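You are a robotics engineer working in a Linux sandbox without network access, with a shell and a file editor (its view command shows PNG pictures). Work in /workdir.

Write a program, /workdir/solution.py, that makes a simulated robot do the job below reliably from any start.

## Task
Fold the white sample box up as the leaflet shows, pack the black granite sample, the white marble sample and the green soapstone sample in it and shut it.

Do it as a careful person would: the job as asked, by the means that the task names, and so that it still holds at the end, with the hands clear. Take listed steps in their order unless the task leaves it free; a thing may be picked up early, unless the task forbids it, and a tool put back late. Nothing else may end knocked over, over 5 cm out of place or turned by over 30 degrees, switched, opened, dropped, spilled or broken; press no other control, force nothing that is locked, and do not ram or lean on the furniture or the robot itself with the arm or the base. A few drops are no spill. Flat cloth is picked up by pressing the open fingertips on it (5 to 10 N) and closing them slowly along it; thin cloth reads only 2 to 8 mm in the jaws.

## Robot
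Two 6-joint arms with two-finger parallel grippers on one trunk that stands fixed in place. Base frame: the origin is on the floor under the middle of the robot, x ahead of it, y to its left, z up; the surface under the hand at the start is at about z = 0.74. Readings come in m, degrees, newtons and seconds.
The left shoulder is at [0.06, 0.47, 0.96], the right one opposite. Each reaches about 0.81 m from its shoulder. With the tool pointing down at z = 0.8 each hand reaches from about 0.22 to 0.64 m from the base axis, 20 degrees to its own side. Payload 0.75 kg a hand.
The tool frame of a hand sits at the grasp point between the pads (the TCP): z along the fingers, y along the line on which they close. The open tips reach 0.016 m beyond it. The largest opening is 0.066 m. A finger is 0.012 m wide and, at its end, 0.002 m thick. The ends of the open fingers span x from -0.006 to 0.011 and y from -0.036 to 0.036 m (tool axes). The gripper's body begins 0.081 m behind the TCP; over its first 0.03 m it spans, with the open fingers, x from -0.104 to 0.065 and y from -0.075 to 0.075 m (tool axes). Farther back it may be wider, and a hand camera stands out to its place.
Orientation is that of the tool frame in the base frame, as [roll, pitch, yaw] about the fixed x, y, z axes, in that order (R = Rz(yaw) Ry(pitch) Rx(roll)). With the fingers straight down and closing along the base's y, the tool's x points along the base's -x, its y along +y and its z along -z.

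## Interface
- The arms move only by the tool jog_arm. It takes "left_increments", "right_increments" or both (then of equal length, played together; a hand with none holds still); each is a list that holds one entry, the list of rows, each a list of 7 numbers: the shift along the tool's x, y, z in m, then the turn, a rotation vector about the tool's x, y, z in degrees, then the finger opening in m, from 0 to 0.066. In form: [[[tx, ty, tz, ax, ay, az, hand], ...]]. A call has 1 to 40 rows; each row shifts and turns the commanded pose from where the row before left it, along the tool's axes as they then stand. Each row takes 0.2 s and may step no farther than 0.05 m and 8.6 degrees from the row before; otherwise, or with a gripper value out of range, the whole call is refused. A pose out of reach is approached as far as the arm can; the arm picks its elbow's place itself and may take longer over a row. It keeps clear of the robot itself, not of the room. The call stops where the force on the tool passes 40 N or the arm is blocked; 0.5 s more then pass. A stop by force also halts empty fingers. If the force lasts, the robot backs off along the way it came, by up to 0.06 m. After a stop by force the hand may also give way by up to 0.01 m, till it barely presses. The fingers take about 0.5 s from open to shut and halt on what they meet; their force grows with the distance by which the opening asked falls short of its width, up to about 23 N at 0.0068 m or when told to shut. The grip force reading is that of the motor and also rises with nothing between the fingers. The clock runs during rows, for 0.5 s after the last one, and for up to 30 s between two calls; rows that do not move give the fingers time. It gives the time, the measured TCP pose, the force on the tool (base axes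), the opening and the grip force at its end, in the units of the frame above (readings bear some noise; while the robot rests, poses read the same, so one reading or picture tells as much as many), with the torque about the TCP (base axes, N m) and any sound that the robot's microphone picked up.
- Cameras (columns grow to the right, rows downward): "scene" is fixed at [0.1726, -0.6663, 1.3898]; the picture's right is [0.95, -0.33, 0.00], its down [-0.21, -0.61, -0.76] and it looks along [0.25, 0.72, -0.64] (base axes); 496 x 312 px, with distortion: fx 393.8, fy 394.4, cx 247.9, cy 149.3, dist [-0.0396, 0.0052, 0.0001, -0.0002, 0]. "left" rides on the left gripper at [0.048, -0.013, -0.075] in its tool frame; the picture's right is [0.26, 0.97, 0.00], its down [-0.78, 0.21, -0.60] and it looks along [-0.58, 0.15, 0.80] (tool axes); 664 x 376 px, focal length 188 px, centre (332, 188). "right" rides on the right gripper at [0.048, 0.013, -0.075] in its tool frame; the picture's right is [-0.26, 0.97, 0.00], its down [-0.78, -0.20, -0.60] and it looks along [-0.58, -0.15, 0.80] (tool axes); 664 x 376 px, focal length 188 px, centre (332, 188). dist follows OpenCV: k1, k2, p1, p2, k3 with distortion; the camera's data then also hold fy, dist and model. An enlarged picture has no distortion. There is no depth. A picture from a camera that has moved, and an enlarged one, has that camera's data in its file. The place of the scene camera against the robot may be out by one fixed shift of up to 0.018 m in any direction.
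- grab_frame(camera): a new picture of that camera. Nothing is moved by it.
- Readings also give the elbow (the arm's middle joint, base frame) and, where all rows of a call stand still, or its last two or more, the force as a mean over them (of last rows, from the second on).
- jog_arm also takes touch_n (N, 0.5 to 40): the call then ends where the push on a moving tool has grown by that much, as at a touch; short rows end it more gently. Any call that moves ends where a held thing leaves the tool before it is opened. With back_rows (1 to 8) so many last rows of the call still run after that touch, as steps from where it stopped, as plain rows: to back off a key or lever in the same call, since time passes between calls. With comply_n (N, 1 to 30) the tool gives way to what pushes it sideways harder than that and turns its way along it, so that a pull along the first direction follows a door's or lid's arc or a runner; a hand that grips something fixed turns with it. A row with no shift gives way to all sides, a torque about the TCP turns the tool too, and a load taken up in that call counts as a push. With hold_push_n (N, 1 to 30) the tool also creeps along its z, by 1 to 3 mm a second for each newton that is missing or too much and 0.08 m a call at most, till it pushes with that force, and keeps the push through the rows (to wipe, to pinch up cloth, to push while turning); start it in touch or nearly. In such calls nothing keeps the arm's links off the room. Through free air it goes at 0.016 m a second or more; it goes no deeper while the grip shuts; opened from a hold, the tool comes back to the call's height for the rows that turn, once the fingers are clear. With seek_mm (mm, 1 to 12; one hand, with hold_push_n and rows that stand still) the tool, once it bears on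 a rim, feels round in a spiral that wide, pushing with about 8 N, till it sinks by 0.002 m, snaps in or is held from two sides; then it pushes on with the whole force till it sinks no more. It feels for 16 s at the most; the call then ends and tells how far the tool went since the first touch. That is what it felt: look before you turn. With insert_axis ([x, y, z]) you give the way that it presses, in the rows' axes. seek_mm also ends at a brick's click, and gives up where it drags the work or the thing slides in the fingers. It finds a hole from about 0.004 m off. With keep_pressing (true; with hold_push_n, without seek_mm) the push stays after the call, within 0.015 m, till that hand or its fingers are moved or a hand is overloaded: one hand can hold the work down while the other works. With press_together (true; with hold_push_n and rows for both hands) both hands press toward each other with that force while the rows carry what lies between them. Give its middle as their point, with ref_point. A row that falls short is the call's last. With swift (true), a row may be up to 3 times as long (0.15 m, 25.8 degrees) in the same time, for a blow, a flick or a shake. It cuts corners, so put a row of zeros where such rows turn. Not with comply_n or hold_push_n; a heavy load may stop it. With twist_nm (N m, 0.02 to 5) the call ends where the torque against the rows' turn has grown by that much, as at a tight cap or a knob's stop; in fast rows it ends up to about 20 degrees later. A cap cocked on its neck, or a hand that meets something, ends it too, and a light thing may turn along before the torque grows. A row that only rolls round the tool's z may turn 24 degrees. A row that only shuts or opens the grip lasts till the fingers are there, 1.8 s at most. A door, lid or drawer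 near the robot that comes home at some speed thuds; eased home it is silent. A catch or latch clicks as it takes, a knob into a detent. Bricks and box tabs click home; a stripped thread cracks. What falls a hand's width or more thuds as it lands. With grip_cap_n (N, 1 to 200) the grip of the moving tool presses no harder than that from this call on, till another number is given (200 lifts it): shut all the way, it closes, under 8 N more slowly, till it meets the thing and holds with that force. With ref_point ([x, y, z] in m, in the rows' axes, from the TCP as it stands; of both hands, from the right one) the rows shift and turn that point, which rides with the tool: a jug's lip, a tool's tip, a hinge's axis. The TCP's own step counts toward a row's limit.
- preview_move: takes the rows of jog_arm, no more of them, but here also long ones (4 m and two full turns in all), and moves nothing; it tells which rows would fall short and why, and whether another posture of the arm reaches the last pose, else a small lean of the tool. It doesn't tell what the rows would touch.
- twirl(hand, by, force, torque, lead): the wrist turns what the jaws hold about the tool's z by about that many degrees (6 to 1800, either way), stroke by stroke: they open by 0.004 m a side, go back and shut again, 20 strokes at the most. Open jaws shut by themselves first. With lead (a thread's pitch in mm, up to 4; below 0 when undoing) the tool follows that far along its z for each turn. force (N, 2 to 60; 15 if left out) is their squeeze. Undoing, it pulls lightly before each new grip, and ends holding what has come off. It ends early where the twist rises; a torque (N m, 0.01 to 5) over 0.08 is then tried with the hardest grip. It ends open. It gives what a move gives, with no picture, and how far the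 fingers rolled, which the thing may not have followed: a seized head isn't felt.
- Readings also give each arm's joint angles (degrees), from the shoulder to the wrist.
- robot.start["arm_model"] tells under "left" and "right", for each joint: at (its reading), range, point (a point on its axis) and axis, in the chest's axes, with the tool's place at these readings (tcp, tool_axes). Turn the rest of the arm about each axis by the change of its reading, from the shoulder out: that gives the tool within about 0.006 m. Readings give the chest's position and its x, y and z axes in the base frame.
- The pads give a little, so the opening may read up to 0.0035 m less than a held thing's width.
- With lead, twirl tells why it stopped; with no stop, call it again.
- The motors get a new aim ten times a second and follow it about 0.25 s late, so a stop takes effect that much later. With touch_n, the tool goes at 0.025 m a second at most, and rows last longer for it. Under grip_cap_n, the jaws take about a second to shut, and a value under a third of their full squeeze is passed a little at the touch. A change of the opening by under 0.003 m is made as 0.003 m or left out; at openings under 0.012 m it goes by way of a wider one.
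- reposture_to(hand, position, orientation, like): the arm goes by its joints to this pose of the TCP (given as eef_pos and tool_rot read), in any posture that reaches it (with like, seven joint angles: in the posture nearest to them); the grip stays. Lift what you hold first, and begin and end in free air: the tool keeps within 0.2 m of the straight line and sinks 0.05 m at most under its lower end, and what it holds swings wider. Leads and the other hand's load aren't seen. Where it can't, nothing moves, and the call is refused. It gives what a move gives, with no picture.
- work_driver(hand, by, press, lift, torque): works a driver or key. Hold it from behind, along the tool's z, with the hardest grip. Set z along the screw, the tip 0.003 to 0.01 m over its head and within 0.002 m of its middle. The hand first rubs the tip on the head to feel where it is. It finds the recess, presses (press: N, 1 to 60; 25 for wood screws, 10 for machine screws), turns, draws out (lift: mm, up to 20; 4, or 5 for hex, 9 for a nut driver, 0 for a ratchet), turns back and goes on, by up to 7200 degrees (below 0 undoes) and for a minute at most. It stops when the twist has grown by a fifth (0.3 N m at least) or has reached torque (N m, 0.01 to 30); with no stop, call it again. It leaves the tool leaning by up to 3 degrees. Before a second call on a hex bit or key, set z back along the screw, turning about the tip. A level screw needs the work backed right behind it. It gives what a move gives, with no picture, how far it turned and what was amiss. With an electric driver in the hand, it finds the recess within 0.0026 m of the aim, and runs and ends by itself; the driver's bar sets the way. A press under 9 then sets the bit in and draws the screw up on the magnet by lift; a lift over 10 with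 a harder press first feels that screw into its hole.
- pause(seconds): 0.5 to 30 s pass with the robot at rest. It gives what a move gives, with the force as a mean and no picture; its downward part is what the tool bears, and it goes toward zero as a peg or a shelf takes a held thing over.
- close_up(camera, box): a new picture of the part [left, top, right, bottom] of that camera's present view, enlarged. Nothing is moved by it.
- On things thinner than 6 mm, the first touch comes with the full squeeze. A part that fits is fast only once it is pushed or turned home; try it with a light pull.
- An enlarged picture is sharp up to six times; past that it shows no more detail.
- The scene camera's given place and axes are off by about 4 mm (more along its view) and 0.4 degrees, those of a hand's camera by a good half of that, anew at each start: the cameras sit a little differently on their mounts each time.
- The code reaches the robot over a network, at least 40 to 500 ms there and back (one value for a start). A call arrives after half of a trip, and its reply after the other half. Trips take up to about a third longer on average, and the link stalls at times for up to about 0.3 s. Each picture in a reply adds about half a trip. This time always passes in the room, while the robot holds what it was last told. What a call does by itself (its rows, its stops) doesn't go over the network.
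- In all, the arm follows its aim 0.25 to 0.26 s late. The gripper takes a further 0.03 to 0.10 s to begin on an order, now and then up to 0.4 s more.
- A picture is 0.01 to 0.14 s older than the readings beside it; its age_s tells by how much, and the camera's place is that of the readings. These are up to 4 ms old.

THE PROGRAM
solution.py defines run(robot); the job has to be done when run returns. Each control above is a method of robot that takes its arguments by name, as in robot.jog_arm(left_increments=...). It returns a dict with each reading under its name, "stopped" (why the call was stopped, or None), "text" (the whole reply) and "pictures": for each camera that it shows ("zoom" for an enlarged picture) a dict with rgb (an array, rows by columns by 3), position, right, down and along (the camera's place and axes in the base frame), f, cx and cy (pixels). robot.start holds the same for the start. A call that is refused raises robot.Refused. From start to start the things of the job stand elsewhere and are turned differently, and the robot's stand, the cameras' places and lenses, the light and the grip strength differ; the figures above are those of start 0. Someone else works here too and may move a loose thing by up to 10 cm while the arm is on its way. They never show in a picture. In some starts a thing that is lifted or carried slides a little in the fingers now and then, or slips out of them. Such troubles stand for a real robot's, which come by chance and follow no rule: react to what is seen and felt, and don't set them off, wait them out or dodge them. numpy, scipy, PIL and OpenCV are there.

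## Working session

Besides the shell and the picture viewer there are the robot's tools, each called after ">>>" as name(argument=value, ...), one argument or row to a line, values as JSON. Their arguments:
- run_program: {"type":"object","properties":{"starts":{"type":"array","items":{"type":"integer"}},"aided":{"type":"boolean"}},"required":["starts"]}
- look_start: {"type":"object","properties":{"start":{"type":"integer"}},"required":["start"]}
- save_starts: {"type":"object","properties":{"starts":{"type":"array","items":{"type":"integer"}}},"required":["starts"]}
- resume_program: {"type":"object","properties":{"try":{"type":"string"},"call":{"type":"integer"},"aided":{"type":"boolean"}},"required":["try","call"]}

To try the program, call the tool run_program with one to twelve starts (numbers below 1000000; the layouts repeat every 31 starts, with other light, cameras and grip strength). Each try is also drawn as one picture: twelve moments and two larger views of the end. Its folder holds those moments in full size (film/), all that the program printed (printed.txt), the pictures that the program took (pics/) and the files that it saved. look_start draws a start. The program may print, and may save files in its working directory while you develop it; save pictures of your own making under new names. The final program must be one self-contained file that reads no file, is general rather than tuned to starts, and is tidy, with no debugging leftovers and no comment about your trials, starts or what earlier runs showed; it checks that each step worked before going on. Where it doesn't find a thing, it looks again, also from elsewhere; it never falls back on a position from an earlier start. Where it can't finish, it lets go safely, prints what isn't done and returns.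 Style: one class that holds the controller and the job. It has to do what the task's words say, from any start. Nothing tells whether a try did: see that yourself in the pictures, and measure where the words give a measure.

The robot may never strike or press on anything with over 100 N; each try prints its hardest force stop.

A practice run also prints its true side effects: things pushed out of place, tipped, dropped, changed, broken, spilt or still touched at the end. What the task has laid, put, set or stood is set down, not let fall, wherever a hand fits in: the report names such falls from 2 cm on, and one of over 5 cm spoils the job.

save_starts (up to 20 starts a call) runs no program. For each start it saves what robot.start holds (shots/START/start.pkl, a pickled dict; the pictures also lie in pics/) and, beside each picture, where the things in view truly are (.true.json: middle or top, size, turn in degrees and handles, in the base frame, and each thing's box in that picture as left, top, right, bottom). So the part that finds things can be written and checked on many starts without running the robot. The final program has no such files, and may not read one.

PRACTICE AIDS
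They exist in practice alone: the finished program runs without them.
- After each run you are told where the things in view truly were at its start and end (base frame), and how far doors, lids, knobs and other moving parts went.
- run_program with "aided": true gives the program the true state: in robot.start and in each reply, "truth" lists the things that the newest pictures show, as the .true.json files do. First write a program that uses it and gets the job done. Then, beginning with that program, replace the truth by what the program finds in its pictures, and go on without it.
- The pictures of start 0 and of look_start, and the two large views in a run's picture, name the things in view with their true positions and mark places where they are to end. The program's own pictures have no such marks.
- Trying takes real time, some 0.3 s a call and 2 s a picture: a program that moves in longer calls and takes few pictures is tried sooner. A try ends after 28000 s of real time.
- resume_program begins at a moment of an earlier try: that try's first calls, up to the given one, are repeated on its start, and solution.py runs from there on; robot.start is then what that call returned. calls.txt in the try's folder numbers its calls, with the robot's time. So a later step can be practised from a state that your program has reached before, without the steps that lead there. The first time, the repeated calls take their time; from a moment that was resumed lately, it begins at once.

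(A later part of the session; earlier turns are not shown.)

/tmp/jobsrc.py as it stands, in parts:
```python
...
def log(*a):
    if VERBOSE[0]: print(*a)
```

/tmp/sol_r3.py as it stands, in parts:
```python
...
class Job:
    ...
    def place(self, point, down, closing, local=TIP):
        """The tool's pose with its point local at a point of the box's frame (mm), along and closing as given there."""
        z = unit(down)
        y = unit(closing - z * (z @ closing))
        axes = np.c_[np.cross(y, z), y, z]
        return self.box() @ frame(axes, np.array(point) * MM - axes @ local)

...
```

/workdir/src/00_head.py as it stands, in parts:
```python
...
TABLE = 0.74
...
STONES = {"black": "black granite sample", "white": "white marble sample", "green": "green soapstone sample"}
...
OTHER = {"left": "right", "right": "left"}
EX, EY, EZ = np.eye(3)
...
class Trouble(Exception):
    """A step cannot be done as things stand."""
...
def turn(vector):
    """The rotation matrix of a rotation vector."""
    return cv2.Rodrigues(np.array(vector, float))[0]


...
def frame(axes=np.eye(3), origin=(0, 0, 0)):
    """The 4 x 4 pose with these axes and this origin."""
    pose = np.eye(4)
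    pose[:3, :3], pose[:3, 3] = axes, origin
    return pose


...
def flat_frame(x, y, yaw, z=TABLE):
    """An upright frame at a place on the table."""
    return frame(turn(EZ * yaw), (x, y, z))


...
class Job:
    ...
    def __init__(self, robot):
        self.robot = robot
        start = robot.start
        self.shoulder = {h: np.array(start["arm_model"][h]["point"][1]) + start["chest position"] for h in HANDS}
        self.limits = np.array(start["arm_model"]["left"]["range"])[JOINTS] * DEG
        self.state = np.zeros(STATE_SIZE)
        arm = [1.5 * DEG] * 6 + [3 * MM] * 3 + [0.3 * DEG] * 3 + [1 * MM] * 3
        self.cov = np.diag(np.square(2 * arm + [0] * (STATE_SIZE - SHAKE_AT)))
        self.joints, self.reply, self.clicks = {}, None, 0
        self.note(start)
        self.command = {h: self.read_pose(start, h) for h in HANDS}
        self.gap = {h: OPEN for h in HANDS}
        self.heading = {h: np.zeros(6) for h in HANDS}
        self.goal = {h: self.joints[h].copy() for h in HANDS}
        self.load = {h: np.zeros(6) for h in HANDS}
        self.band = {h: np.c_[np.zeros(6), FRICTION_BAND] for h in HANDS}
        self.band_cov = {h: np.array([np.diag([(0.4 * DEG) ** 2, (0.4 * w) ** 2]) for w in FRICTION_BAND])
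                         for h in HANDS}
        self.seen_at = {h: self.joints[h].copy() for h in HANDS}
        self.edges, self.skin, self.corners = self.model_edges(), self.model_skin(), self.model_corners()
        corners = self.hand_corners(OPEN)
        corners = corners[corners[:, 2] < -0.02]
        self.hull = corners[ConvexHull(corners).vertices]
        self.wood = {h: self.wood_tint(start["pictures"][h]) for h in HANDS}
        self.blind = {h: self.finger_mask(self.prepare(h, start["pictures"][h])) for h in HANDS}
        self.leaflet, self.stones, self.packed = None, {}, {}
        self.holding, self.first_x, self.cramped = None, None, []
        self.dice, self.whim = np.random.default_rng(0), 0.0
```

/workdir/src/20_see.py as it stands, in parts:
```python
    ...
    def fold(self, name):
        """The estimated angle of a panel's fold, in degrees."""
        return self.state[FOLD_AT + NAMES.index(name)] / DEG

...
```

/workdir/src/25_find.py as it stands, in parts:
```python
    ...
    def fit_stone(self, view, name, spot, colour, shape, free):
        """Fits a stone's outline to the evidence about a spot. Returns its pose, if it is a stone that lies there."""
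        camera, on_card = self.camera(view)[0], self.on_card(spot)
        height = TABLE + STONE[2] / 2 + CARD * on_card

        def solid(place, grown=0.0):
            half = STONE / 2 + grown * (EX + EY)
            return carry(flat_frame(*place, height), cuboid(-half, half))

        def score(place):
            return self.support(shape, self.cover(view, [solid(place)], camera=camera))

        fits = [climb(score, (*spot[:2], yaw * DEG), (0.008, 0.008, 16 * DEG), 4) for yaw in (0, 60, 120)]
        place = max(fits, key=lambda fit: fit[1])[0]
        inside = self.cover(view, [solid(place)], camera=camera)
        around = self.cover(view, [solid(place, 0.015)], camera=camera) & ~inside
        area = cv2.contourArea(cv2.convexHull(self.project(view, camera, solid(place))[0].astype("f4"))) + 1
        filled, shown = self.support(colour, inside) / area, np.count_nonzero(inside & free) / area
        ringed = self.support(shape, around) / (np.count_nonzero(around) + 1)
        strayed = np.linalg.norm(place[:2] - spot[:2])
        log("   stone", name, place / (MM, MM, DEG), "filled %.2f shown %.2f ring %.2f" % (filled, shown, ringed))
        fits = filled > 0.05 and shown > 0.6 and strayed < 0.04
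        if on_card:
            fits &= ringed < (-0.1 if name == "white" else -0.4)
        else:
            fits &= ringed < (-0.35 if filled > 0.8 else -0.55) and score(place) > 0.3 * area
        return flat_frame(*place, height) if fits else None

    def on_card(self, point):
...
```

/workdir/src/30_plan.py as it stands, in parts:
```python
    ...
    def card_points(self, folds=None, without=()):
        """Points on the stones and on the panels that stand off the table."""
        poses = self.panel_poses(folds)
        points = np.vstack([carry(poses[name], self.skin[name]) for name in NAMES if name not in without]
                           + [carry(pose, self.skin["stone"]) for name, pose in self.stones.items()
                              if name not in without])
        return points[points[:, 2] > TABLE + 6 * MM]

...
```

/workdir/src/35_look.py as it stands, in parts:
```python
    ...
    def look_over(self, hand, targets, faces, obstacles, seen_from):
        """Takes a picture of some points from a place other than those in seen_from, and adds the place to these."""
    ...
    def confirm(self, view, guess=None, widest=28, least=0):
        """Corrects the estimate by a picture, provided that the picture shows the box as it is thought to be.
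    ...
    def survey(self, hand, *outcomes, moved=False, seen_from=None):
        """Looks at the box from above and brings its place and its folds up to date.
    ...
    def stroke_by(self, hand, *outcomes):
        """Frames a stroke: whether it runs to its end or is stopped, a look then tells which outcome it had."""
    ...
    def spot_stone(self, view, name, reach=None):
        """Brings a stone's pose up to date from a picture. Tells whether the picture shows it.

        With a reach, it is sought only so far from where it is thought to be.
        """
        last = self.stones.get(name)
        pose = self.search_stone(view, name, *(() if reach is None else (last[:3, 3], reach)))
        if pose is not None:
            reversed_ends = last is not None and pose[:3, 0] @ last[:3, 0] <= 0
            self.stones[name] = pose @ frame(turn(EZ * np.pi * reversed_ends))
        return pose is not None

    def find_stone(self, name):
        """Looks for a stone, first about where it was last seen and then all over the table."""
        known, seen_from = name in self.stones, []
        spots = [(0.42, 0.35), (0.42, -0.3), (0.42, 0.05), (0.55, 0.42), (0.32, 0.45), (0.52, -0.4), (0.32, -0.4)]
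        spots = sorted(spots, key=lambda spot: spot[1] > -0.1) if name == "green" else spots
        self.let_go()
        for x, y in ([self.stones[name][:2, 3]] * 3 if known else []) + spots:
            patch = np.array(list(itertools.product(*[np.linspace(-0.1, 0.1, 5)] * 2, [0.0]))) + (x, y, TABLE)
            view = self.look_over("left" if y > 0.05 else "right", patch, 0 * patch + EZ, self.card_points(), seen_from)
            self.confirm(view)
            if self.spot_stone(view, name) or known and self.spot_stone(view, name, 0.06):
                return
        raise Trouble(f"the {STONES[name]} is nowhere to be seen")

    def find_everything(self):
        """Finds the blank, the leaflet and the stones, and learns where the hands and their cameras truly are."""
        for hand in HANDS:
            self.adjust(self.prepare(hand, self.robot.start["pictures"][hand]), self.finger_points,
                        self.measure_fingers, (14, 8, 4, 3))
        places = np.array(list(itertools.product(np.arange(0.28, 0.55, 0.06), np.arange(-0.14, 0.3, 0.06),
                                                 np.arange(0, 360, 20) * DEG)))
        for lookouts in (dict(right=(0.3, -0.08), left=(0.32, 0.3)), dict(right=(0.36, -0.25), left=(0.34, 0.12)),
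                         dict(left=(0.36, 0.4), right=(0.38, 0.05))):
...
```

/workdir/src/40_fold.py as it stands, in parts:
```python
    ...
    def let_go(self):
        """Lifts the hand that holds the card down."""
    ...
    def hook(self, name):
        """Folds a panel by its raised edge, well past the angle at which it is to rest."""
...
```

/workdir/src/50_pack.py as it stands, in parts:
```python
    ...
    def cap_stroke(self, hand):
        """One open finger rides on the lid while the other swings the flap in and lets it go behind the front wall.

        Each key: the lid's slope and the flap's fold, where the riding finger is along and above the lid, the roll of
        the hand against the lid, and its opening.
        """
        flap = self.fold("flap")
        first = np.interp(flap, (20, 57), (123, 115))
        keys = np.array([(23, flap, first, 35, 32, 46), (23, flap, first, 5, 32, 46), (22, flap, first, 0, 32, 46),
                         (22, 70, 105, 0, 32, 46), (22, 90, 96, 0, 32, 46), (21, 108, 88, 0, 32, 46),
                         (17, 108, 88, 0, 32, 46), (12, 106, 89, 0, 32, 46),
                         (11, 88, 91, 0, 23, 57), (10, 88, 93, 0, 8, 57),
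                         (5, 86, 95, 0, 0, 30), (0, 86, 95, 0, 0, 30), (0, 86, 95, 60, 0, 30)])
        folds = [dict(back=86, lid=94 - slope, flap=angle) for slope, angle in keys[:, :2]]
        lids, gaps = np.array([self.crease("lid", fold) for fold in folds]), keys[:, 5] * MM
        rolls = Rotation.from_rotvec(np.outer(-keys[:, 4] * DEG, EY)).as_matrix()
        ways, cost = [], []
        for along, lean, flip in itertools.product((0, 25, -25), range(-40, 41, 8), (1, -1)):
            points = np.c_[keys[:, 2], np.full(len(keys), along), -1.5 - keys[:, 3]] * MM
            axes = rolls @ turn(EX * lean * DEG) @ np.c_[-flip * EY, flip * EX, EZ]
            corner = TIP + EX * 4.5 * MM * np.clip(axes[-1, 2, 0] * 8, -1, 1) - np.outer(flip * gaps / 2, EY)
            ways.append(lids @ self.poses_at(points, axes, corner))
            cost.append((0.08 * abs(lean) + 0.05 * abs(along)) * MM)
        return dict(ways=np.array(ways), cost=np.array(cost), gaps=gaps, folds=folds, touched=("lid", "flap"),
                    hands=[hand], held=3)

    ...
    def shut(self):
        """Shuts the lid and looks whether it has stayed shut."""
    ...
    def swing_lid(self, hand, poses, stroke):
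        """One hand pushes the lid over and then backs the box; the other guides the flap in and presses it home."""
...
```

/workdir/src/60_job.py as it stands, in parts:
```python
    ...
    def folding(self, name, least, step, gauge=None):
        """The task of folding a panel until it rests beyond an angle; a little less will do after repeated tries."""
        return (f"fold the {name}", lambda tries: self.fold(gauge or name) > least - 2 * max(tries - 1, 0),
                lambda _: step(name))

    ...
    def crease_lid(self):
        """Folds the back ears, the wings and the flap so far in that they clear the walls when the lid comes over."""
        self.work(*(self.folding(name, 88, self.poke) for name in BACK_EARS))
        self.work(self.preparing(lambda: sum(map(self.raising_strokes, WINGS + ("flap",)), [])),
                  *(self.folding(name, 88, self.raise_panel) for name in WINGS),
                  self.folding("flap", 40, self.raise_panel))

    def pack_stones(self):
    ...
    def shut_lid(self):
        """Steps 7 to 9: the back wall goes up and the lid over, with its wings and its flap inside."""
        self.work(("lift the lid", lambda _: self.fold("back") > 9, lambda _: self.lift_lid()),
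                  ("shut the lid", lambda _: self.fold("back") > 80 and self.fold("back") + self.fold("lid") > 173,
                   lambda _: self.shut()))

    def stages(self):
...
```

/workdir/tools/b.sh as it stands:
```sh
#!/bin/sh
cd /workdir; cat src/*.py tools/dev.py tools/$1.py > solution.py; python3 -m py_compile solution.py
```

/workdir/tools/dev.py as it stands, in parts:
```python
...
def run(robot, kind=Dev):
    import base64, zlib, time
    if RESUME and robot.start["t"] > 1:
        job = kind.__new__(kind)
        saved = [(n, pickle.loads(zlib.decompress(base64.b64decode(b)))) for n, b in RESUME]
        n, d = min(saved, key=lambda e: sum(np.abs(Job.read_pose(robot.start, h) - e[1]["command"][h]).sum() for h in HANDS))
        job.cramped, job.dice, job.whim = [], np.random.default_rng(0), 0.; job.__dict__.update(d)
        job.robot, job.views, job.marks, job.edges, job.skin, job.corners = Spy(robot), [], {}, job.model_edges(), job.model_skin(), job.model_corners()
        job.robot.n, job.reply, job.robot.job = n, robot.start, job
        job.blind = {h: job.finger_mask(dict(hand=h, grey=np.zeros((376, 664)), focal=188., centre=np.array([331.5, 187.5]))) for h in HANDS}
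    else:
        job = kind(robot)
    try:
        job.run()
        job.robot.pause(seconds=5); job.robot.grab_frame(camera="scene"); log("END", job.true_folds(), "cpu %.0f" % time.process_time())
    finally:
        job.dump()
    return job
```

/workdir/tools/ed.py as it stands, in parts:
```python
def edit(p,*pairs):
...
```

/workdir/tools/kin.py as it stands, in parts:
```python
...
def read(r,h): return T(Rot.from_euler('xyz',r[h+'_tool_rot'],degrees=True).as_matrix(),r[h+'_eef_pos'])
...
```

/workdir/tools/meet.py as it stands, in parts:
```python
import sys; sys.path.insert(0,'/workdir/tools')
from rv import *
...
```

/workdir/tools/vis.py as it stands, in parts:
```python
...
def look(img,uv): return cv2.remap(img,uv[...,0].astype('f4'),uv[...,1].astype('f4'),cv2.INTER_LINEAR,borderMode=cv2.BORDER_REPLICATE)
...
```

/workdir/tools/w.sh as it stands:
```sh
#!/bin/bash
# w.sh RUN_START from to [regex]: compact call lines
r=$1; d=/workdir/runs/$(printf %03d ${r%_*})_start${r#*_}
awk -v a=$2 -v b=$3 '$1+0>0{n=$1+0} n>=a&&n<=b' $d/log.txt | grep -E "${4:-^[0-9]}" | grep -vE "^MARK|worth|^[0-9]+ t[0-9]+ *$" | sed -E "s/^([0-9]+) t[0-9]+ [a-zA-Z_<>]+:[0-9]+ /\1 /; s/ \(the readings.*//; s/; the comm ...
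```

View /tmp/m.png

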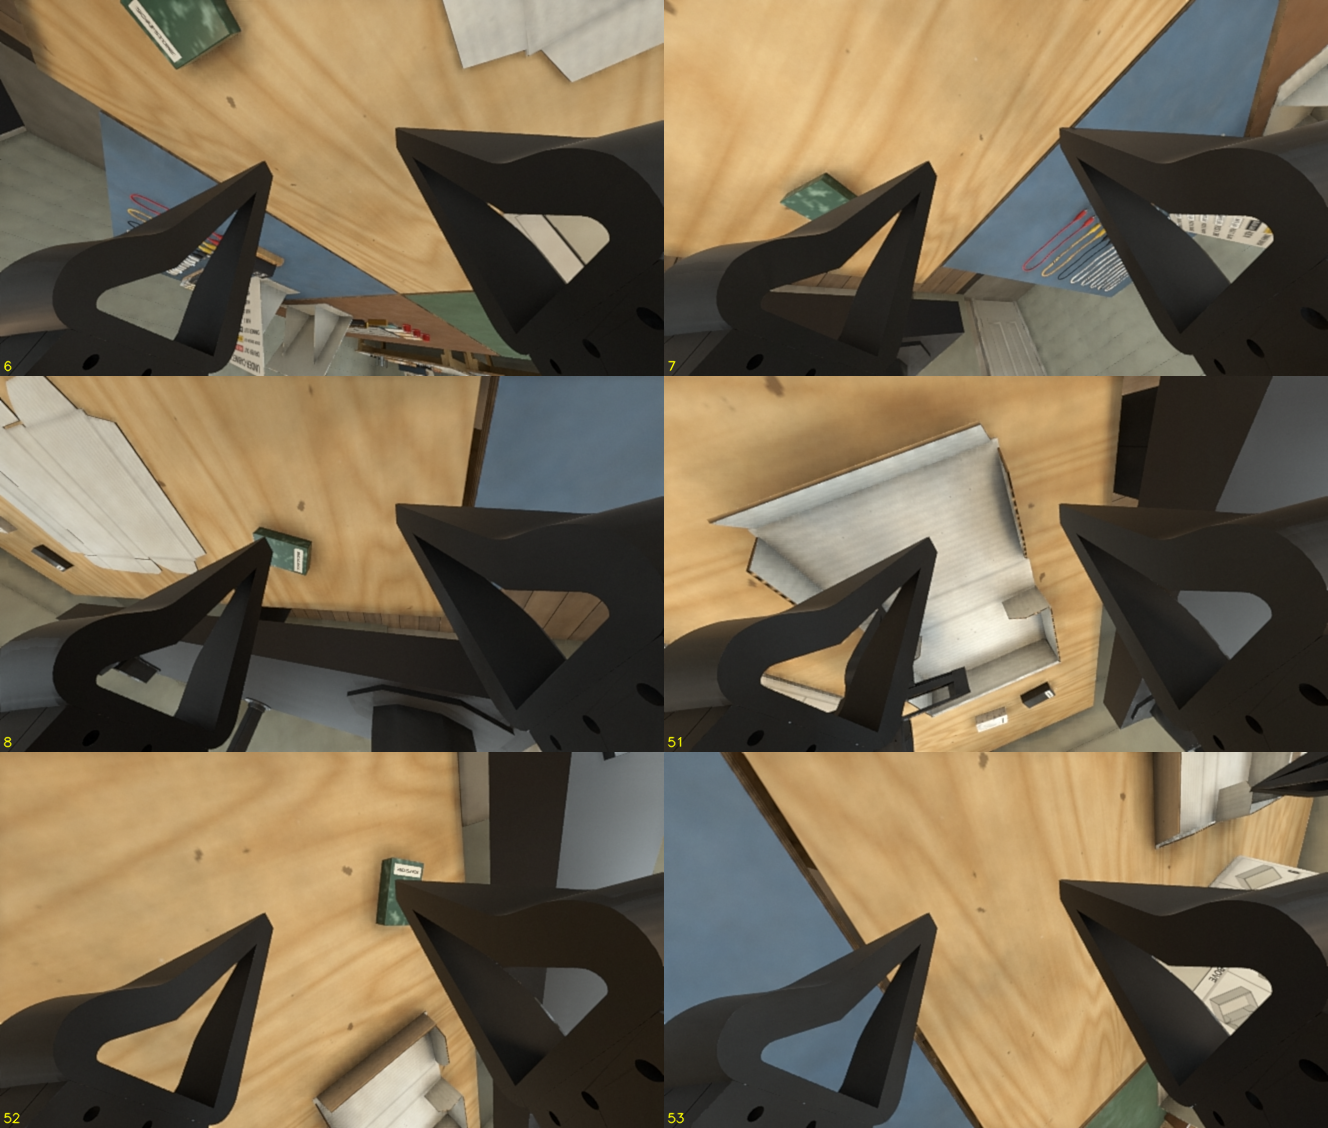

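```bash
cd /workdir; grep -E "stone green|grab|take|right$" runs/067_start182/log.txt | grep -E "stone green" | cut -c1-110 | awk '$0!~/filled -0\.[5-9]|filled -1|filled -0.00|filled 0.00/' | head -20; echo; W=190 bash tools/w.sh 67_193 448 504 '^[0-9]|found|amiss|choose|folds|UPSET'
```

```text
   stone green [ 327.5 -302.5   65. ] filled 0.22 shown 0.50 ring -0.70
   stone green [ 322.  -301.5   66. ] filled 0.23 shown 0.50 ring -0.70
   stone green [ 317.5 -299.    66. ] filled 0.33 shown 0.54 ring -0.98
   stone green [ 317.5 -300.    66. ] filled 0.12 shown 0.54 ring -0.85
   stone green [ 278. -205.  120.] filled -0.01 shown 0.01 ring -0.27
   stone green [319. 464.  30.] filled -0.19 shown 0.20 ring -0.03
   stone green [ 315.5 -300.5   67. ] filled -0.10 shown 0.57 ring -0.75
   stone green [ 319.5 -300.5   65. ] filled 0.21 shown 0.55 ring -0.61
   stone green [470. 457. -12.] filled -0.03 shown 0.03 ring -0.89
   stone green [358. 513. 138.] filled -0.39 shown 0.39 ring -0.22
   stone green [598.5 377.  150. ] filled -0.05 shown 0.05 ring -0.32

448 pack R tip 63,6,72 miss -4,8,-7 F -1,2,-4 g54.4 
449 go 
 choose right 229 room 10.0
450 travel R tip 82,392,215 miss 2,6,1 F -7,-5,0 g54.4 
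451 travel L tip 40,-66,62 miss 0,2,-1 F -2,1,3 g0.0 
452 hold_down L tip 39,-67,47 miss -1,1,-1 F -1,4,21 g0.0 
453 travel R tip 8,267,55 miss 1,-6,-2 F -2,-1,4 g40.3 
454 set_up right 
455 lift_lid R tip 4,255,14 miss 4,-1,-1 F 6,3,4 g40.3 
456 lift_lid R tip 0,255,15 miss 0,-1,-0 F -0,-2,0 g2.0 flap=64.3 
457 lift_lid R tip 1,219,120 miss 1,2,-1 F 8,6,-2 g1.8 back=23.9 lid=10.7 flap=47.7 feL=90.4 box 405,51,180 tilt2 
458 lift_lid R tip 1,126,184 miss 1,3,-1 F 11,15,-4 g2.0 back=61.9 flap=30.0 feL=89.6 box 405,51,180 tilt1 
459 set_gap R tip -4,128,188 miss -4,5,2 F 10,14,-3 g40.0 back=15.7 lid=-1.6 flap=45.9 box 405,51,180 
460 lift_lid R tip 2,121,229 miss -5,7,0 F 9,16,-5 g40.0 
461 travel R tip -11,144,168 miss -3,5,-6 F -11,-7,-2 g65.9 
462 look_over right 
 found [401.5 57.1 180.5] {back: 15, lid: 0, flap: 40}
 amiss []
 folds {front: 89, top: 82, inner: 97, back: 15, flap: 45, sideR: 89, feR: 90, beR: 94, wingR: 99, sideL: 90, feL: 90, beL: 94, wingL: 99}
463 go 
 choose right 315 room 10.5
464 let_go L tip 38,-70,108 miss -2,-0,-0 F -1,2,-4 g0.0 
465 travel L tip -39,-65,65 miss 1,3,2 F -1,2,4 g0.0 
466 hold_down L tip -39,-68,47 miss 1,-0,-1 F -3,1,25 g0.0 
467 travel R tip 0,283,20 miss 0,-4,1 F 6,2,4 g0.0 
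468 set_up right 
469 swing_lid R tip 0,238,19 miss 0,-1,1 F 6,3,4 g0.0 back=16.6 
470 swing_lid R tip -4,32,98 miss -4,1,4 F 5,7,5 g0.0 back=90.7 lid=37.5 
471 swing_lid L tip -38,-118,65 miss 2,0,-3 F -8,4,-4 g0.0 
472 go R tip -4,26,92 miss -4,0,5 F 9,9,5 g0.0 lid=45.2 
473 go R tip -4,19,83 miss -4,-1,7 F 7,6,7 g0.0 lid=55.4 
474 go R tip -4,15,74 miss -4,-1,7 F 5,6,7 g0.0 lid=65.2 
 choose left 46 room 3.5
475 travel L tip 21,-41,128 miss -1,2,3 F 4,-6,2 g46.1 lid=66.1 
476 set_up left 
477 go L tip 22,-53,100 miss 0,1,3 F -1,2,3 g46.1 
478 go L tip 21,-54,92 miss 0,3,4 F 0,2,5 g46.1 lid=67.8 
479 swing_lid R tip 19,78,25 miss -2,3,0 F 6,8,4 g0.0 
480 go L tip 22,-45,82 miss 1,1,0 F 4,-10,4 g46.3 lid=73.0 flap=59.9 
481 go L tip 21,-38,82 miss -0,-1,1 F 4,-12,4 g46.6 back=86.5 lid=78.8 flap=57.8 
482 go L tip 20,-31,77 miss -1,-1,0 F 4,-14,6 g47.2 lid=83.9 flap=48.1 beR=89.3 beL=89.3 
483 go L tip 19,-33,69 miss -2,-1,-1 F -5,2,-1 g47.0 lid=87.6 flap=42.1 wingL=98.5 box 405,50,181 
484 go L tip 16,-34,68 miss -5,1,6 F -3,-0,3 g47.0 lid=89.1 flap=30.7 
485 go L tip 19,-43,58 miss -2,-1,2 F 3,-7,5 g56.9 back=90.5 lid=85.5 flap=35.6 
486 go L tip 21,-47,63 miss -0,-2,-2 F 4,-8,2 g57.1 lid=82.1 flap=40.7 
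487 swing_lid L tip 19,-40,58 miss -2,-6,-2 F 6,-12,7 g29.3 lid=85.8 flap=34.1 
488 swing_lid L tip 19,-37,55 miss -2,-1,5 F -1,4,8 g30.4 back=88.6 lid=89.2 flap=14.0 
489 swing_lid L tip 19,-37,54 miss -2,-1,3 F -2,4,8 g30.1 lid=90.1 flap=6.0 
490 swing_lid L tip 19,-37,53 miss -2,-2,2 F -0,1,10 g29.9 flap=1.6 
491 swing_lid L tip 20,-37,53 miss -2,-2,2 F -2,5,12 g29.9 
492 swing_lid R tip 19,115,87 miss -2,0,2 F -6,-6,-5 g0.0 flap=0.7 
493 swing_lid L tip 20,-36,70 miss -1,-1,-1 F -0,-2,-5 g29.9 lid=83.4 flap=15.7 
494 swing_lid L tip 21,-38,148 miss -0,-2,-2 F 1,0,-6 g30.1 back=79.2 lid=61.4 flap=17.4 
495 travel R tip 75,388,216 miss -3,4,2 F -6,-4,2 g0.0 
496 travel L tip -10,-115,208 miss 4,1,-0 F -8,5,0 g66.1 back=51.0 lid=53.1 flap=24.2 
497 look_over left wingR=98.6 
 found [400.4 53. 180.9] {back: 12, lid: 98, flap: 106}
 amiss []
 folds {front: 89, top: 82, inner: 97, back: 12, lid: 98, flap: 106, sideR: 89, feR: 90, beR: 92, wingR: 99, sideL: 90, feL: 90, beL: 92, wingL: 98}
498 travel L tip 70,-280,215 miss -2,-3,1 F -6,4,0 g66.1 
499 travel R tip 8,132,184 miss -2,-0,1 F 6,10,-3 g65.5 
500 look_over right 
 found [402.4 78.1 181. ] {back: 22, lid: 87, flap: 16}
 amiss None
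 found [400.4 82.1 179.6] {back: 22, lid: 86, flap: 9, beR: -10, wingR: 24, beL: -11, wingL: 22}
 amiss None
 found [402.4 78.1 181. ] {back: 22, lid: 87, flap: 16}
 amiss None
 found [400.4 82.1 179.6] {back: 22, lid: 86, flap: 9, beR: -10, wingR: 24, beL: -11, wingL: 22}
 amiss None
501 travel R tip 109,94,254 miss -2,-1,1 F -8,-9,2 g65.5 
502 look_over right 
 found [404.4 72.1 181.3] {back: 15, lid: 96, flap: 32}
 amiss None
 found [404.4 72.1 181.3] {back: 15, lid: 98, flap: 32, beR: 92, wingR: 81, beL: -68, wingL: 9}
 amiss None
 found [402.4 72.1 179.8] {back: 15, lid: 98, flap: 39}
 amiss None
 found [402.4 72.1 179.8] {back: 15, lid: 98, flap: 39, beR: 92, wingR: 84, beL: -68, wingL: 9}
 amiss None
503 travel R tip 79,381,216 miss -1,-2,2 F -6,-4,2 g65.5 
504 travel L tip 41,-5,175 miss 3,-1,-2 F 9,-9,-1 g66.1 
```

```bash
cd /workdir; cat > tools/capstat.py <<'E'
"""per run: flap before/after the lift, and lid/flap along each cap stroke"""
import glob,re,sys
for d in sorted(sum((glob.glob(f'/workdir/runs/{int(r):03d}_start*') for r in sys.argv[1:]),[])):
    try: lines=open(d+'/log.txt').read().split('\n')
    except: continue
    lid=flap=0; out=[]; mx=0; stage=None
    for l in lines:
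        m=re.search(r' flap=(-?[\d.]+)',l); flap=float(m[1]) if m else flap
        m=re.search(r' lid=(-?[\d.]+)',l); lid=float(m[1]) if m else lid
        if l.startswith('== lift'): out.append(f'lift {flap:.0f}'); stage='lift'
        if l.startswith('== shut'): out.append(f'>{flap:.0f} |'); stage='shut'; n=0
        if stage=='lift' and l.startswith('  choose'): out.append('w%d'%(int(l.split()[2])//110))
        if stage=='shut' and l.startswith('  choose'):
            n+=1
            if n==2: k=int(l.split()[2]); out.append(f'{l.split()[1][0]} a{k//22} l{(k%22)//2*8-40} f{k%2}')
        if stage=='shut' and n>=2 and re.match(r'\d+ t\d+ swing_lid:\d+ go',l): out.append(f'{lid:.0f}/{flap:.0f}')
    print(d[-12:].replace('_start','_'),*out[:16])
E
python3 tools/capstat.py 62 65 67; W=170 bash tools/w.sh 67_193 365 389 | cut -c1-130
```

```text
062_100 lift 64 w2 >56 | l a2 l-32 f0 68/56 68/56 69/71 70/91 75/106 78/114 81/111 81/95 81/95
062_101 lift 75 w2 >64 | l a2 l-32 f0 66/64 66/64 66/84 66/104 70/116 73/119 77/119 76/97 78/97
062_103 lift 74 w0 >64 | l a0 l0 f0 69/64 69/64 68/68 71/87 74/106 77/109 82/108 82/96 82/96
062_107
062_113
062_114 lift 70 w2 >58 | r a14 l-8 f0 42/58 54/58 65/58 67/58 68/58 68/72 73/88 75/109 78/113 82/109 79/94 81/96
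062_123 lift 75 w2 >66 | r a1 l8 f1 66/66 67/66 68/76 67/97 69/115 73/116 78/116 78/97 80/97
/062_63 lift 73 w2 >63 | r a14 l-16 f1 43/63 53/63 62/63 63/63 65/63 69/77 69/97 73/111 76/113 80/112 80/96 80/96
/062_77 lift 72 w2 w0 w2 >60 | l a0 l-24 f1 66/62 66/62 69/80 69/100 69/115 72/119 76/119 81/96 81/96
/062_96 lift 78 w2 >60 | l a8 l-40 f1 44/66 56/66 67/66 68/66 68/66 68/77 67/102 67/119 69/124 74/122 81/96 82/96
065_124 lift 62 w2 >54 | l a0 l-40 f0 66/54 66/57 69/75 68/96 74/108 76/117 80/113 80/96 80/96
065_125 lift 67 w2 >58 | r a14 l-16 f1 46/58 58/58 64/58 64/58 66/58 68/75 67/96 70/113 75/115 81/111 79/97 79/97
065_126 lift 70 w2 >61 | r a1 l8 f1 67/61 67/61 67/74 67/96 69/113 76/113 79/111 76/97 78/97
065_128 lift 48 w2 >44 | r a14 l40 f0 46/44 56/44 64/44 66/44 69/47 75/65 75/82 75/100 78/108 83/105 83/92 83/92
065_129 lift 56 w2 >54 | r a14 l-16 f1 43/54 54/54 65/54 66/54 68/54 70/68 73/84 74/103 78/110 82/107 83/94 83/94
065_130 lift 60 w0 >55 | r a14 l-8 f0 44/55 55/55 64/55 66/55 67/58 67/74 72/89 74/106 78/108 83/108 82/92 82/92
065_133 lift 78 w0 >66 | l a1 l16 f0 69/71 69/71 68/74 72/89 75/106 78/110 82/107 79/97 80/97
065_135 lift 66 w2 >58 | l a0 l0 f0 67/58 70/58 68/70 68/94 73/111 79/112 83/110 79/95 79/96
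065_136 lift 54 w0 >50 | l a2 l-32 f0 66/50 68/51 68/76 69/96 73/109 77/112 81/110 80/93 80/93
065_137 lift 76 w2 >65 | l a2 l-32 f1 64/65 65/67 68/84 68/104 72/118 74/120 77/118 79/97 79/97
065_138 lift 74 w0 >66 | l a1 l8 f0 67/66 68/66 66/76 66/98 72/111 76/113 78/113 78/97 80/97
065_144 lift 75 w0 >65 | r a14 l-16 f1 43/65 55/65 64/65 65/65 67/65 64/87 65/104 67/123 72/124 77/124 77/97 79/97
067_179 lift 68 w0 >62 | r a14 l-16 f1 43/62 54/62 64/62 64/62 66/66 67/86 67/102 69/116 73/120 76/120 76/97 78/97
067_182
067_183 lift 76 w0 >65 | r a15 l-8 f1 41/65 55/65 66/65 66/65 67/65 67/74 67/98 71/114 75/114 77/114 80/96 80/96
067_184 lift 67 w1 >67 | l a1 l16 f0 70/67 70/67 72/67 73/88 74/113 78/114 81/110 80/94 82/94
067_189 lift 73 w2 >63 | r a0 l0 f1 67/63 68/63 69/70 72/87 74/106 78/112 82/109 80/94 81/94
067_193 lift 47 w2 >46 | l a2 l-32 f0 66/46 68/46 73/60 79/58 84/48 88/42 89/31 86/36 82/41 >24 | >26 | l a1 l0 f1
067_194 lift 58 w0 >52 | r a14 l8 f1 44/52 56/52 67/52 68/52 68/52 68/70 69/87 73/104 78/111 82/108 80/93 81/93
067_196 lift 72 w0 >61 | l a0 l0 f0 68/64 68/64 68/70 68/91 72/107 77/111 82/111 81/96 81/96
067_210 lift 74 w2 >64 | r a13 l24 f1 45/64 56/64 66/64 67/64 67/64 68/78 68/100 72/114 76/116 80/116 81/96 81/96
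067_213 lift 75 w2 >65 | l a0 l24 f1 68/65 68/65 67/70 71/87 74/106 78/110 80/108 78/95 79/97
067_214 lift 52 w1 >52 | l a2 l-16 f0 65/52 68/52 70/66 74/82 75/102 79/110 83/106 82/93 83/93
067_215 lift 74 w0 >68 | l a2 l-40 f1 66/68 66/68 67/79 67/98 71/112 75/116 79/116 79/96 81/96
365 look_over left 
366 go 
367 let_go R tip -15,198,57 miss 6,-1,-6 F 1,1,-5 g0.0 
368 travel L tip 68,136,20 miss -2,1,2 F 9,-11,3 g0.0 
369 hold_down L tip 70,136,4 miss -0,1,1 F 6,-8,22 g0.0 
370 travel R tip -33,256,25 miss 2,-2,-1 F 4,4,2 g65.9 
371 set_up right 
372 pinch R tip -35,257,7 miss 0,-1,0 F 2,0,4 g65.9 
373 press R tip -35,257,2 miss 0,-1,0 F 5,10,25 g66.1 
374 set_gap R tip -35,256,1 miss 0,-2,-0 F 4,9,25 g58.9 
375 press R tip -35,256,5 miss 0,0,-0 F 7,13,25 g58.1 flap=12.4 
376 press R tip -35,254,10 miss 0,0,-0 F 9,16,26 g56.5 flap=28.8 
377 press R tip -35,251,15 miss 0,1,-1 F 13,20,29 g51.1 flap=46.5 
378 pinch R tip -38,254,19 miss -3,4,0 F 2,3,-1 g65.5 flap=19.2 box 465,48,173 
379 pinch R tip -36,251,42 miss -1,1,-4 F -2,-3,-5 g66.1 
380 travel R tip -35,267,36 miss 0,-1,-2 F -9,-7,-5 g45.0 
381 set_up right 
382 hook R tip -34,268,8 miss 1,1,0 F 7,5,2 g45.0 
383 hook R tip -33,260,4 miss 2,-1,1 F 6,9,4 g45.7 
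384 hook R tip -36,248,22 miss -1,3,-3 F 6,9,-2 g45.5 lid=1.2 flap=46.1 box 463,51,174 
385 hook R tip -41,238,26 miss -6,12,-3 F 7,12,0 g36.5 lid=0.3 flap=65.5 box 459,55,177 
386 hook R tip -41,228,20 miss -6,10,-2 F 7,15,5 g30.4 flap=84.7 box 459,56,177 
387 hook R tip -41,228,20 miss -6,10,-2 F 8,13,5 g30.2 box 458,57,177 
388 hook R tip -35,231,78 miss 0,7,-4 F 0,1,-5 g29.3 flap=47.3 
389 travel R tip -3,186,157 miss -0,2,1 F -9,-6,-1 g66.1 
```

```bash
cd /workdir; sed -n '/def holds_for/,/def clamp_stroke/p' src/40_fold.py | head -150; cat > tools/flapstat.py <<'E'
import glob,re,sys
for d in sorted(sum((glob.glob(f'/workdir/runs/{int(r):03d}_start*') for r in sys.argv[1:]),[])):
    try: lines=open(d+'/log.txt').read().split('\n')
    except: continue
    on=False; out=[]; flap=0
    for l in lines:
        if l.startswith('=='): on='fold the flap' in l
        if not on: continue
        m=re.search(r' flap=(-?[\d.]+)',l); flap=float(m[1]) if m else flap
        m=re.search(r'hold_down (\w) tip (\S+) .* F (\S+)',l)
        if m: out.append(f'hold {m[1]} {m[2]} F{m[3].split(",")[2]}')
        m=re.search(r' hook (\w) tip (\S+) miss (\S+) F (\S+)',l)
        if m: out.append(f'{flap:.0f}'+('*' if ' box ' in l else '')); last=m[2]
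    if out: print(d[-12:].replace('_start','_'),*out,last)
E
python3 tools/flapstat.py 65 67
```

```text
    def holds_for(name):
        """Where one hand may hold the card down while the other folds this panel."""
        end = 1 if name[-1] == "R" else -1
        if name == "inner":
            return [(x, y) for x in (0, 40, -40) for y in (-5, 20)]
        if name == "flap":
            return [(x, y) for x in (0, 40, -40, 70, -70) for y in (135, 165, 195)]
        return [(end * x, y) for x in (10, -25) for y in ((-40, 0, 40) if "side" in name else (135, 165, 200))]

    def lift_stroke(self, name):
        """The stroke that folds a panel whose edge is off the table."""
        now = {panel: self.fold(panel) for panel in (name, "front", "top")}
        if name == "inner":
            bent = now["top"] + now["inner"]
            keys = [(angle, bent + (max(bent, 24) - bent) * min(1, (angle - now["front"]) / 20))
                    for angle in np.linspace(now["front"], 96, 8)]
            schedule = [dict(front=angle, top=bent / 2, inner=bent / 2) for angle, bent in keys]
            return self.hook_stroke(name, schedule, (0, 22, -22))
        schedule = [{name: angle} for angle in self.sweep(now[name], OVERBEND[KIND[name]])]
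        for folds in schedule if "side" in name else ():
            folds.update(dict.fromkeys(("front ear" + name[-1], "back ear" + name[-1]),
                                       np.interp(folds[name], (138, 160), (0, -78))))
        return self.hook_stroke(name, schedule, ALONG[name])

    def hook(self, name):
        """Folds a panel by its raised edge, well past the angle at which it is to rest."""
        hand, poses, stroke = self.set_up(lambda: self.lift_stroke(name))
        at = TIP + EY * np.sign(poses[0, :3, 1] @ stroke["out"]) * HOOK_GAP / 2
        rest = {"side": {name: 83, "front ear" + name[-1]: -30, "back ear" + name[-1]: -30},
                "inner": dict(front=45), "wing": {name: 93}, "flap": {name: 57}}[KIND[name]]
        with self.stroke_by(hand, rest):
            self.move(hand, poses[1], 0.01, free=True)
            self.move(hand, poses[[2, 3, 3]], 0.004, push=np.outer([0, 0.5, 1], -HOOK_PUSH * stroke["out"]), at=at)
            self.sweep_through(hand, poses[4:-1], stroke["pushes"][1:], 0.005, stroke["gaps"][4:-1], at)
            self.move(hand, [poses[-2]] * (1 if name == "inner" else 15), push=0.8 * stroke["pushes"][-1], at=at)
            self.move(hand, poses[-1], 0.012)

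    # ---------------------------------------------------------------- the front wall

    def clamp_stroke(self, name, hand=None):
065_124 hold L 71,130,4 F26 hold L 70,134,5 F19 20 20 47* 80* 108* 110 62 -1,229,80
065_125 hold L 70,134,5 F21 hold L 70,134,4 F21 19 18 46* 81* 116* 121 67 -1,226,79
065_126 hold R -71,134,5 F18 hold R -70,135,5 F21 20 20 45* 85* 124 125 70 1,228,78
065_128 hold L -70,136,6 F24 hold L -67,134,6 F30 hold L -67,134,6 F25 15 15 42 71* 86 87 48 2,230,75
065_129 hold L 70,135,6 F24 19 19 47* 83* 96 102 56 -2,230,77
065_130 18 18 40 74* 100 109 70 -0,231,79
065_133 hold L -70,136,4 F20 hold L 38,137,7 F28 hold L 38,137,6 F24 21 21 54 94 134 136 78 0,226,76
065_135 hold L 71,137,6 F23 18 18 48* 82* 116 117 66 3,228,80
065_136 hold L 71,135,6 F23 hold L 40,135,5 F21 19 19 48* 82* 95 98* 54* -36,227,80
065_137 hold L 72,133,6 F20 hold L 71,136,5 F26 hold L 71,136,5 F24 17 15 54* 93 132 133 76 1,224,79
065_138 hold L 70,135,5 F21 hold L 72,135,5 F24 20 20 53* 93 131 131 74 -0,225,80
065_144 hold L 69,134,6 F23 hold L 72,135,4 F28 hold L 72,135,4 F26 16 15 51* 90 131 132 75 -0,226,80
067_179 hold L 68,133,6 F21 19 19 50* 82* 119 119 68 -2,227,80
067_182 hold L -70,134,4 F23 18 18 50* 86 120 123 68* -2,227,78
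067_183 hold L 73,132,5 F22 hold L 70,134,4 F25 hold L 70,134,4 F23 20 20* 48* 87* 132 133 76 -1,227,78
067_184 hold L 70,135,4 F21 21 21 51* 83* 118 120 67 -1,228,79
067_189 hold R -71,134,5 F22 19 19* 48* 86* 128 130 73 -1,227,80
067_193 hold L 70,136,4 F22 19 19 46* 66* 85* 85* 47 -35,231,78
067_194 hold L 70,135,3 F19 hold L 70,132,2 F19 19 19 50* 82* 98 106 58 2,227,79
067_196 hold L 68,134,4 F25 hold L -71,135,6 F22 19 19 47* 86 126 129 72 0,227,74
067_210 hold L 69,135,6 F25 20 20 50* 88* 129 131 74 1,227,77
067_213 hold L -42,135,5 F25 hold L 37,136,7 F30 hold L 37,136,7 F24 20 20 55* 99 131 133 75 0,226,78
067_214 hold L 72,133,6 F20 20 20 46* 79* 92* 94* 52 -5,230,79
067_215 hold L 70,134,2 F20 hold L -1,134,5 F26 hold L -1,134,5 F26 18 18 52 86 129 132 74 0,226,79
```

```bash
cd /workdir; python3 tools/rv.py 67_193:64,65,66,67 cols=2 scale=0.5; sed -n 60,100p src/25_find.py
```

```text
67_193 64 fit True 137 157 [-4.7  4.1 -0.2] {'top': -8, 'inner': 8, 'lid': 45, 'flap': 82}
67_193 65 fit False 59 128 [-2.8 19.3 -0.9] {'top': -8, 'inner': 8, 'back': -27, 'lid': 34, 'flap': -15, 'back earR': -100, 'wingR': -71, 'back earL': -99, 'wingL': -74}
67_193 66 fit False 61 123 [-3.1 12.1  0.2] {'top': -8, 'inner': 8, 'back': -35, 'lid': 46, 'flap': 7, 'wingR': -18, 'back earL': -160, 'wingL': -86}
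67_193 67 fit True 99 124 [-5.   4.5 -0.2] {'top': -8, 'inner': 8, 'back': -40, 'lid': 45, 'flap': -12}
        following = np.arange(1, len(owner) + 1)
        following[starts[1:] - 1] = starts[:-1]
        stripes = np.stack([pixels[0], pixels[0, following], pixels[1, following], pixels[1]], 1)
        mask = np.zeros(view["grey"].shape, "u1")
        for k in np.argsort(np.maximum.reduceat(faces[..., 2].max(0), starts[:-1])):
            own = slice(starts[k], starts[k + 1])
            for stripe in stripes[own][striped[own]]:
                cv2.fillConvexPoly(mask, stripe, 0, shift=3)
            cv2.fillPoly(mask, [pixels[0, own]], 1, shift=3)
        return mask

    @staticmethod
    def model_corners():
        """The panels' corners: panel number, place and outward normal, each panel's first, and which start a cut."""
        owner, flat, cut = [], [], []
        for number, (_, _, _, outline, uncut) in enumerate(PANELS.values()):
            corners = np.c_[outline, np.zeros(len(outline))] * MM
            following = np.roll(corners, -1, 0)
            sense = np.sign(np.cross(corners, following)[:, 2].sum())
            flat += zip(corners, sense * np.cross(unit(following - corners), EZ))
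            owner += [number] * len(corners)
            cut += [k not in uncut for k in range(len(corners))]
        return np.array(owner), np.array(flat), np.searchsorted(owner, np.arange(len(PANELS) + 1)), np.array(cut)

    @staticmethod
    def support(evidence, mask):
        """The sum of the evidence under a mask."""
        x, y, width, height = cv2.boundingRect(mask.view("u1"))
        part = np.s_[y:y + height, x:x + width]
        return float(np.einsum("ij,ij->", evidence[part], mask[part].astype("f4")))

    def card_evidence(self, view):
        """How much each pixel speaks for the box's card; nothing where other things are known to be."""
        others = self.stone_solids() + ([] if self.leaflet is None else [self.leaflet_solid(self.leaflet)])
        camera = self.camera(view)[0]
        unknown = view["robot"] | self.cover(view, others, 2)
        rows, columns = np.indices(unknown.shape)
        rays = np.dstack([(np.dstack([columns, rows]) - view["centre"]) / view["focal"], np.ones(unknown.shape)])
        fall = np.maximum(-rays @ camera[2, :3], 0.5)
        area = ((camera[2, 3] - TABLE - 0.02) / view["focal"] / MM) ** 2 / fall ** 2
        return (view["card"] * ~unknown * area).astype("f4"), camera
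```

View /tmp/m.png

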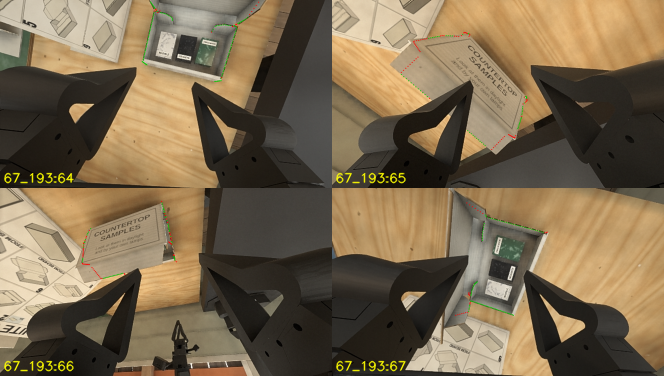

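```bash
cd /workdir; cat > /tmp/e.py <<'E'
import sys; sys.path.insert(0,'/workdir/tools')
from ed import edit
edit('src/00_head.py',
('self.leaflet, self.stones, self.packed = None, {}, {}','self.leaflet, self.stones, self.glimpses, self.packed = None, {}, {}, {}'))
edit('src/25_find.py',
('''        """Fits a stone's outline to the evidence about a spot. Returns its pose, if it is a stone that lies there."""
''','''        """Fits a stone's outline to the evidence about a spot. Returns its pose, if it is a stone that lies there.

        The place of what may be that stone, but is too much hidden to tell, is kept for a closer look.
        """
'''),
('''        return flat_frame(*place, height) if fits else None
''','''        if not fits and filled > 0.03 and ringed < -0.3:
            self.glimpses[name] = place[:2]
        return flat_frame(*place, height) if fits else None
'''))
edit('src/35_look.py',
('''            self.stones[name] = pose @ frame(turn(EZ * np.pi * reversed_ends))
''','''            self.stones[name] = pose @ frame(turn(EZ * np.pi * reversed_ends))
            self.glimpses.pop(name, None)
'''),
(('    def find_stone(self, name):','    def find_everything(self):'),
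'''    def find_stone(self, name):
        """Looks for a stone about where it was last seen, then all over the table, and closely where it is glimpsed."""
        known, wide, close = name in self.stones, [], []
        spots = [(0.42, 0.35), (0.42, -0.3), (0.42, 0.05), (0.55, 0.42), (0.32, 0.45), (0.52, -0.4), (0.32, -0.4)]
        spots = sorted(spots, key=lambda spot: spot[1] > -0.1) if name == "green" else spots

        def seen_about(x, y, size, seen_from):
            patch = np.array(list(itertools.product(*[np.linspace(-size, size, 5)] * 2, [0.0]))) + (x, y, TABLE)
            view = self.look_over("left" if y > 0.05 else "right", patch, 0 * patch + EZ, self.card_points(), seen_from)
            self.confirm(view)
            return self.spot_stone(view, name) or known and self.spot_stone(view, name, 0.06)

        self.let_go()
        for spot in ([self.stones[name][:2, 3]] * 3 if known else []) + spots:
            if seen_about(*spot, 0.1, wide):
                return
            if name in self.glimpses and seen_about(*self.glimpses.pop(name), 0.05, close):
                return
        raise Trouble(f"the {STONES[name]} is nowhere to be seen")

'''))
edit('src/50_pack.py',
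('''        flap = self.fold("flap")
        with self.stroke_by(OTHER[hand], dict(back=88, lid=93, flap=86), dict(back=52, lid=52, flap=flap),
                            dict(back=25, lid=10, flap=flap)):
            self.swing_lid(hand, poses, stroke)
        if self.fold("back") < 70:
            self.survey(hand, dict(back=self.fold("back"), lid=self.fold("lid"), flap=min(flap, 57)))
''','''        ajar = [dict(back=back, lid=lid, flap=min(self.fold("flap"), 57)) for back, lid in ((52, 52), (25, 10))]
        with self.stroke_by(OTHER[hand], dict(back=88, lid=93, flap=86), *ajar):
            self.swing_lid(hand, poses, stroke)
        if not self.is_shut():
            self.survey(hand, *ajar, {name: self.fold(name) for name in ajar[0]})

    def is_shut(self):
        return self.fold("back") > 80 and self.fold("back") + self.fold("lid") > 173
'''))
edit('src/60_job.py',
('''                  ("shut the lid", lambda _: self.fold("back") > 80 and self.fold("back") + self.fold("lid") > 173,
                   lambda _: self.shut()))
''','''                  ("shut the lid", lambda _: self.is_shut(), lambda _: self.shut()))
'''),
('''                  self.folding("flap", 40, self.raise_panel))
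''','''                  self.folding("flap", 40, self.raise_panel),
                  ("crease the flap", lambda tries: tries > 2 or self.fold("flap") > 62 - 3 * tries,
                   lambda _: self.hook("flap")))
'''))
edit('tools/dev.py',('job.cramped, job.dice, job.whim = [], np.random.default_rng(0), 0.;','job.cramped, job.dice, job.whim, job.glimpses = [], np.random.default_rng(0), 0., {};'))
E
python3 /tmp/e.py; python3 tools/wrap.py; for r in 067_start193 067_start214 067_start194 067_start182 065_start128 065_start136; do echo $r $(grep -A1 -E "^== (place the box|fold the flap)" runs/$r/log.txt | grep -v "^--" | tail -4 | awk '/==/{printf "%s %s: ",$2,$4} /pause|go/{printf "%s ",$1}'); done; grep -n "MARK" runs/067_start193/log.txt | sed -n '12,17p' | tr '\n' ' '; sed -n '/def hook_stroke/,/def holds_for/p' src/40_fold.py
```

```text
067_start193 fold flap: 366 place box: 391
067_start214 fold flap: 346 place box: 374
067_start194 fold flap: 321 place box: 353
067_start182 place box: 249 fold flap: 310
065_start128 fold flap: 363 place box: 395
065_start136 fold flap: 333 place box: 362
416:MARK 250 436:MARK 262 458:MARK 276 486:MARK 289 532:MARK 320 601:MARK 366     def hook_stroke(self, name, schedule, alongs):
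        """A stroke in which the inner face of an open finger takes a panel's free edge through a schedule of folds."""
        flat = self.crease(name, dict.fromkeys(NAMES, 0.0))
        out, side = flat[:3, 0], flat[:3, 1]
        first = np.clip(self.edge_height(name, schedule[0]) - 1 * MM, 3 * MM, HOOK_DEPTH)
        tips, pushes, rises = [], [], []
        for folds in schedule:
            panel = self.crease(name, folds)
            axial, normal = panel[:3, 0], panel[:3, 2]
            rise = (np.arctan2(axial[2], axial @ out) / DEG + 90) % 360 - 90
            down = axial if rise > 90 + HOOK_ROLL else turn(side * -HOOK_ROLL * DEG) @ EZ
            tips.append(carry(panel, (WIDTH[name], 0, -CARD / 2))
                        - np.interp(rise, (45, 80), (first, HOOK_DEPTH)) * down)
            share = np.interp(rise, (45, 65), (1, 0))
            push = np.interp(rise, (45, 65, 120, 165), (5, 3, 3, 15) if name in SIDES else (5, 3, 2, 11))
            inward = np.interp(rise, (140, 172), (0, 7 if name in SIDES else 0))
            pushes.append(normal * push - share * HOOK_PUSH * unit(axial + out) - inward * out)
            rises.append(rise)
        start = tips[0] + 6 * MM * out
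        tips = np.array([start + 0.035 * EZ, start + 4 * MM * EZ, start - 2 * MM * out, *tips,
                         tips[-1] + max(0.03, TABLE + 0.075 - tips[-1][2]) * EZ - 8 * MM * normal])
        rises = np.array(rises[:1] * 3 + rises + rises[-1:])
        gaps = np.interp(rises, (60, 125, 170), (HOOK_GAP, 0.032, 0.02))
        ways, cost = [], []
        for along, lean, flip, late in itertools.product(alongs, range(-45, 46, 9), (1, -1), (0, -15, 15)):
            rolls = HOOK_ROLL + late * np.clip((rises - 90) / 30, 0, 1)
            points = carry(np.linalg.inv(flat), tips) + along * MM * EY
            ways.append(self.straddle(flat, points, rolls, lean, flip, gaps / 2))
            cost.append((0.06 * abs(lean) + 0.02 * abs(along - alongs[0]) + 0.05 * abs(late)) * MM)
        return dict(ways=np.array(ways), cost=np.array(cost), gaps=gaps, pushes=pushes, holds=self.holds_for(name),
                    folds=schedule[:1] * 3 + schedule + [{key: 0.55 * angle for key, angle in schedule[-1].items()}],
                    touched=(name,), out=out)

    def edge_height(self, name, folds=None):
        """How high a panel's free edge stands over the table."""
        return carry(self.crease(name, folds), (WIDTH[name], 0, -CARD / 2))[2] - TABLE

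    @staticmethod
    def sweep(first, last, step=15):
        """Angles from first to last, at most a step apart."""
        return np.linspace(first, last, 2 + int(abs(last - first) / step))

    @staticmethod
    def holds_for(name):
```

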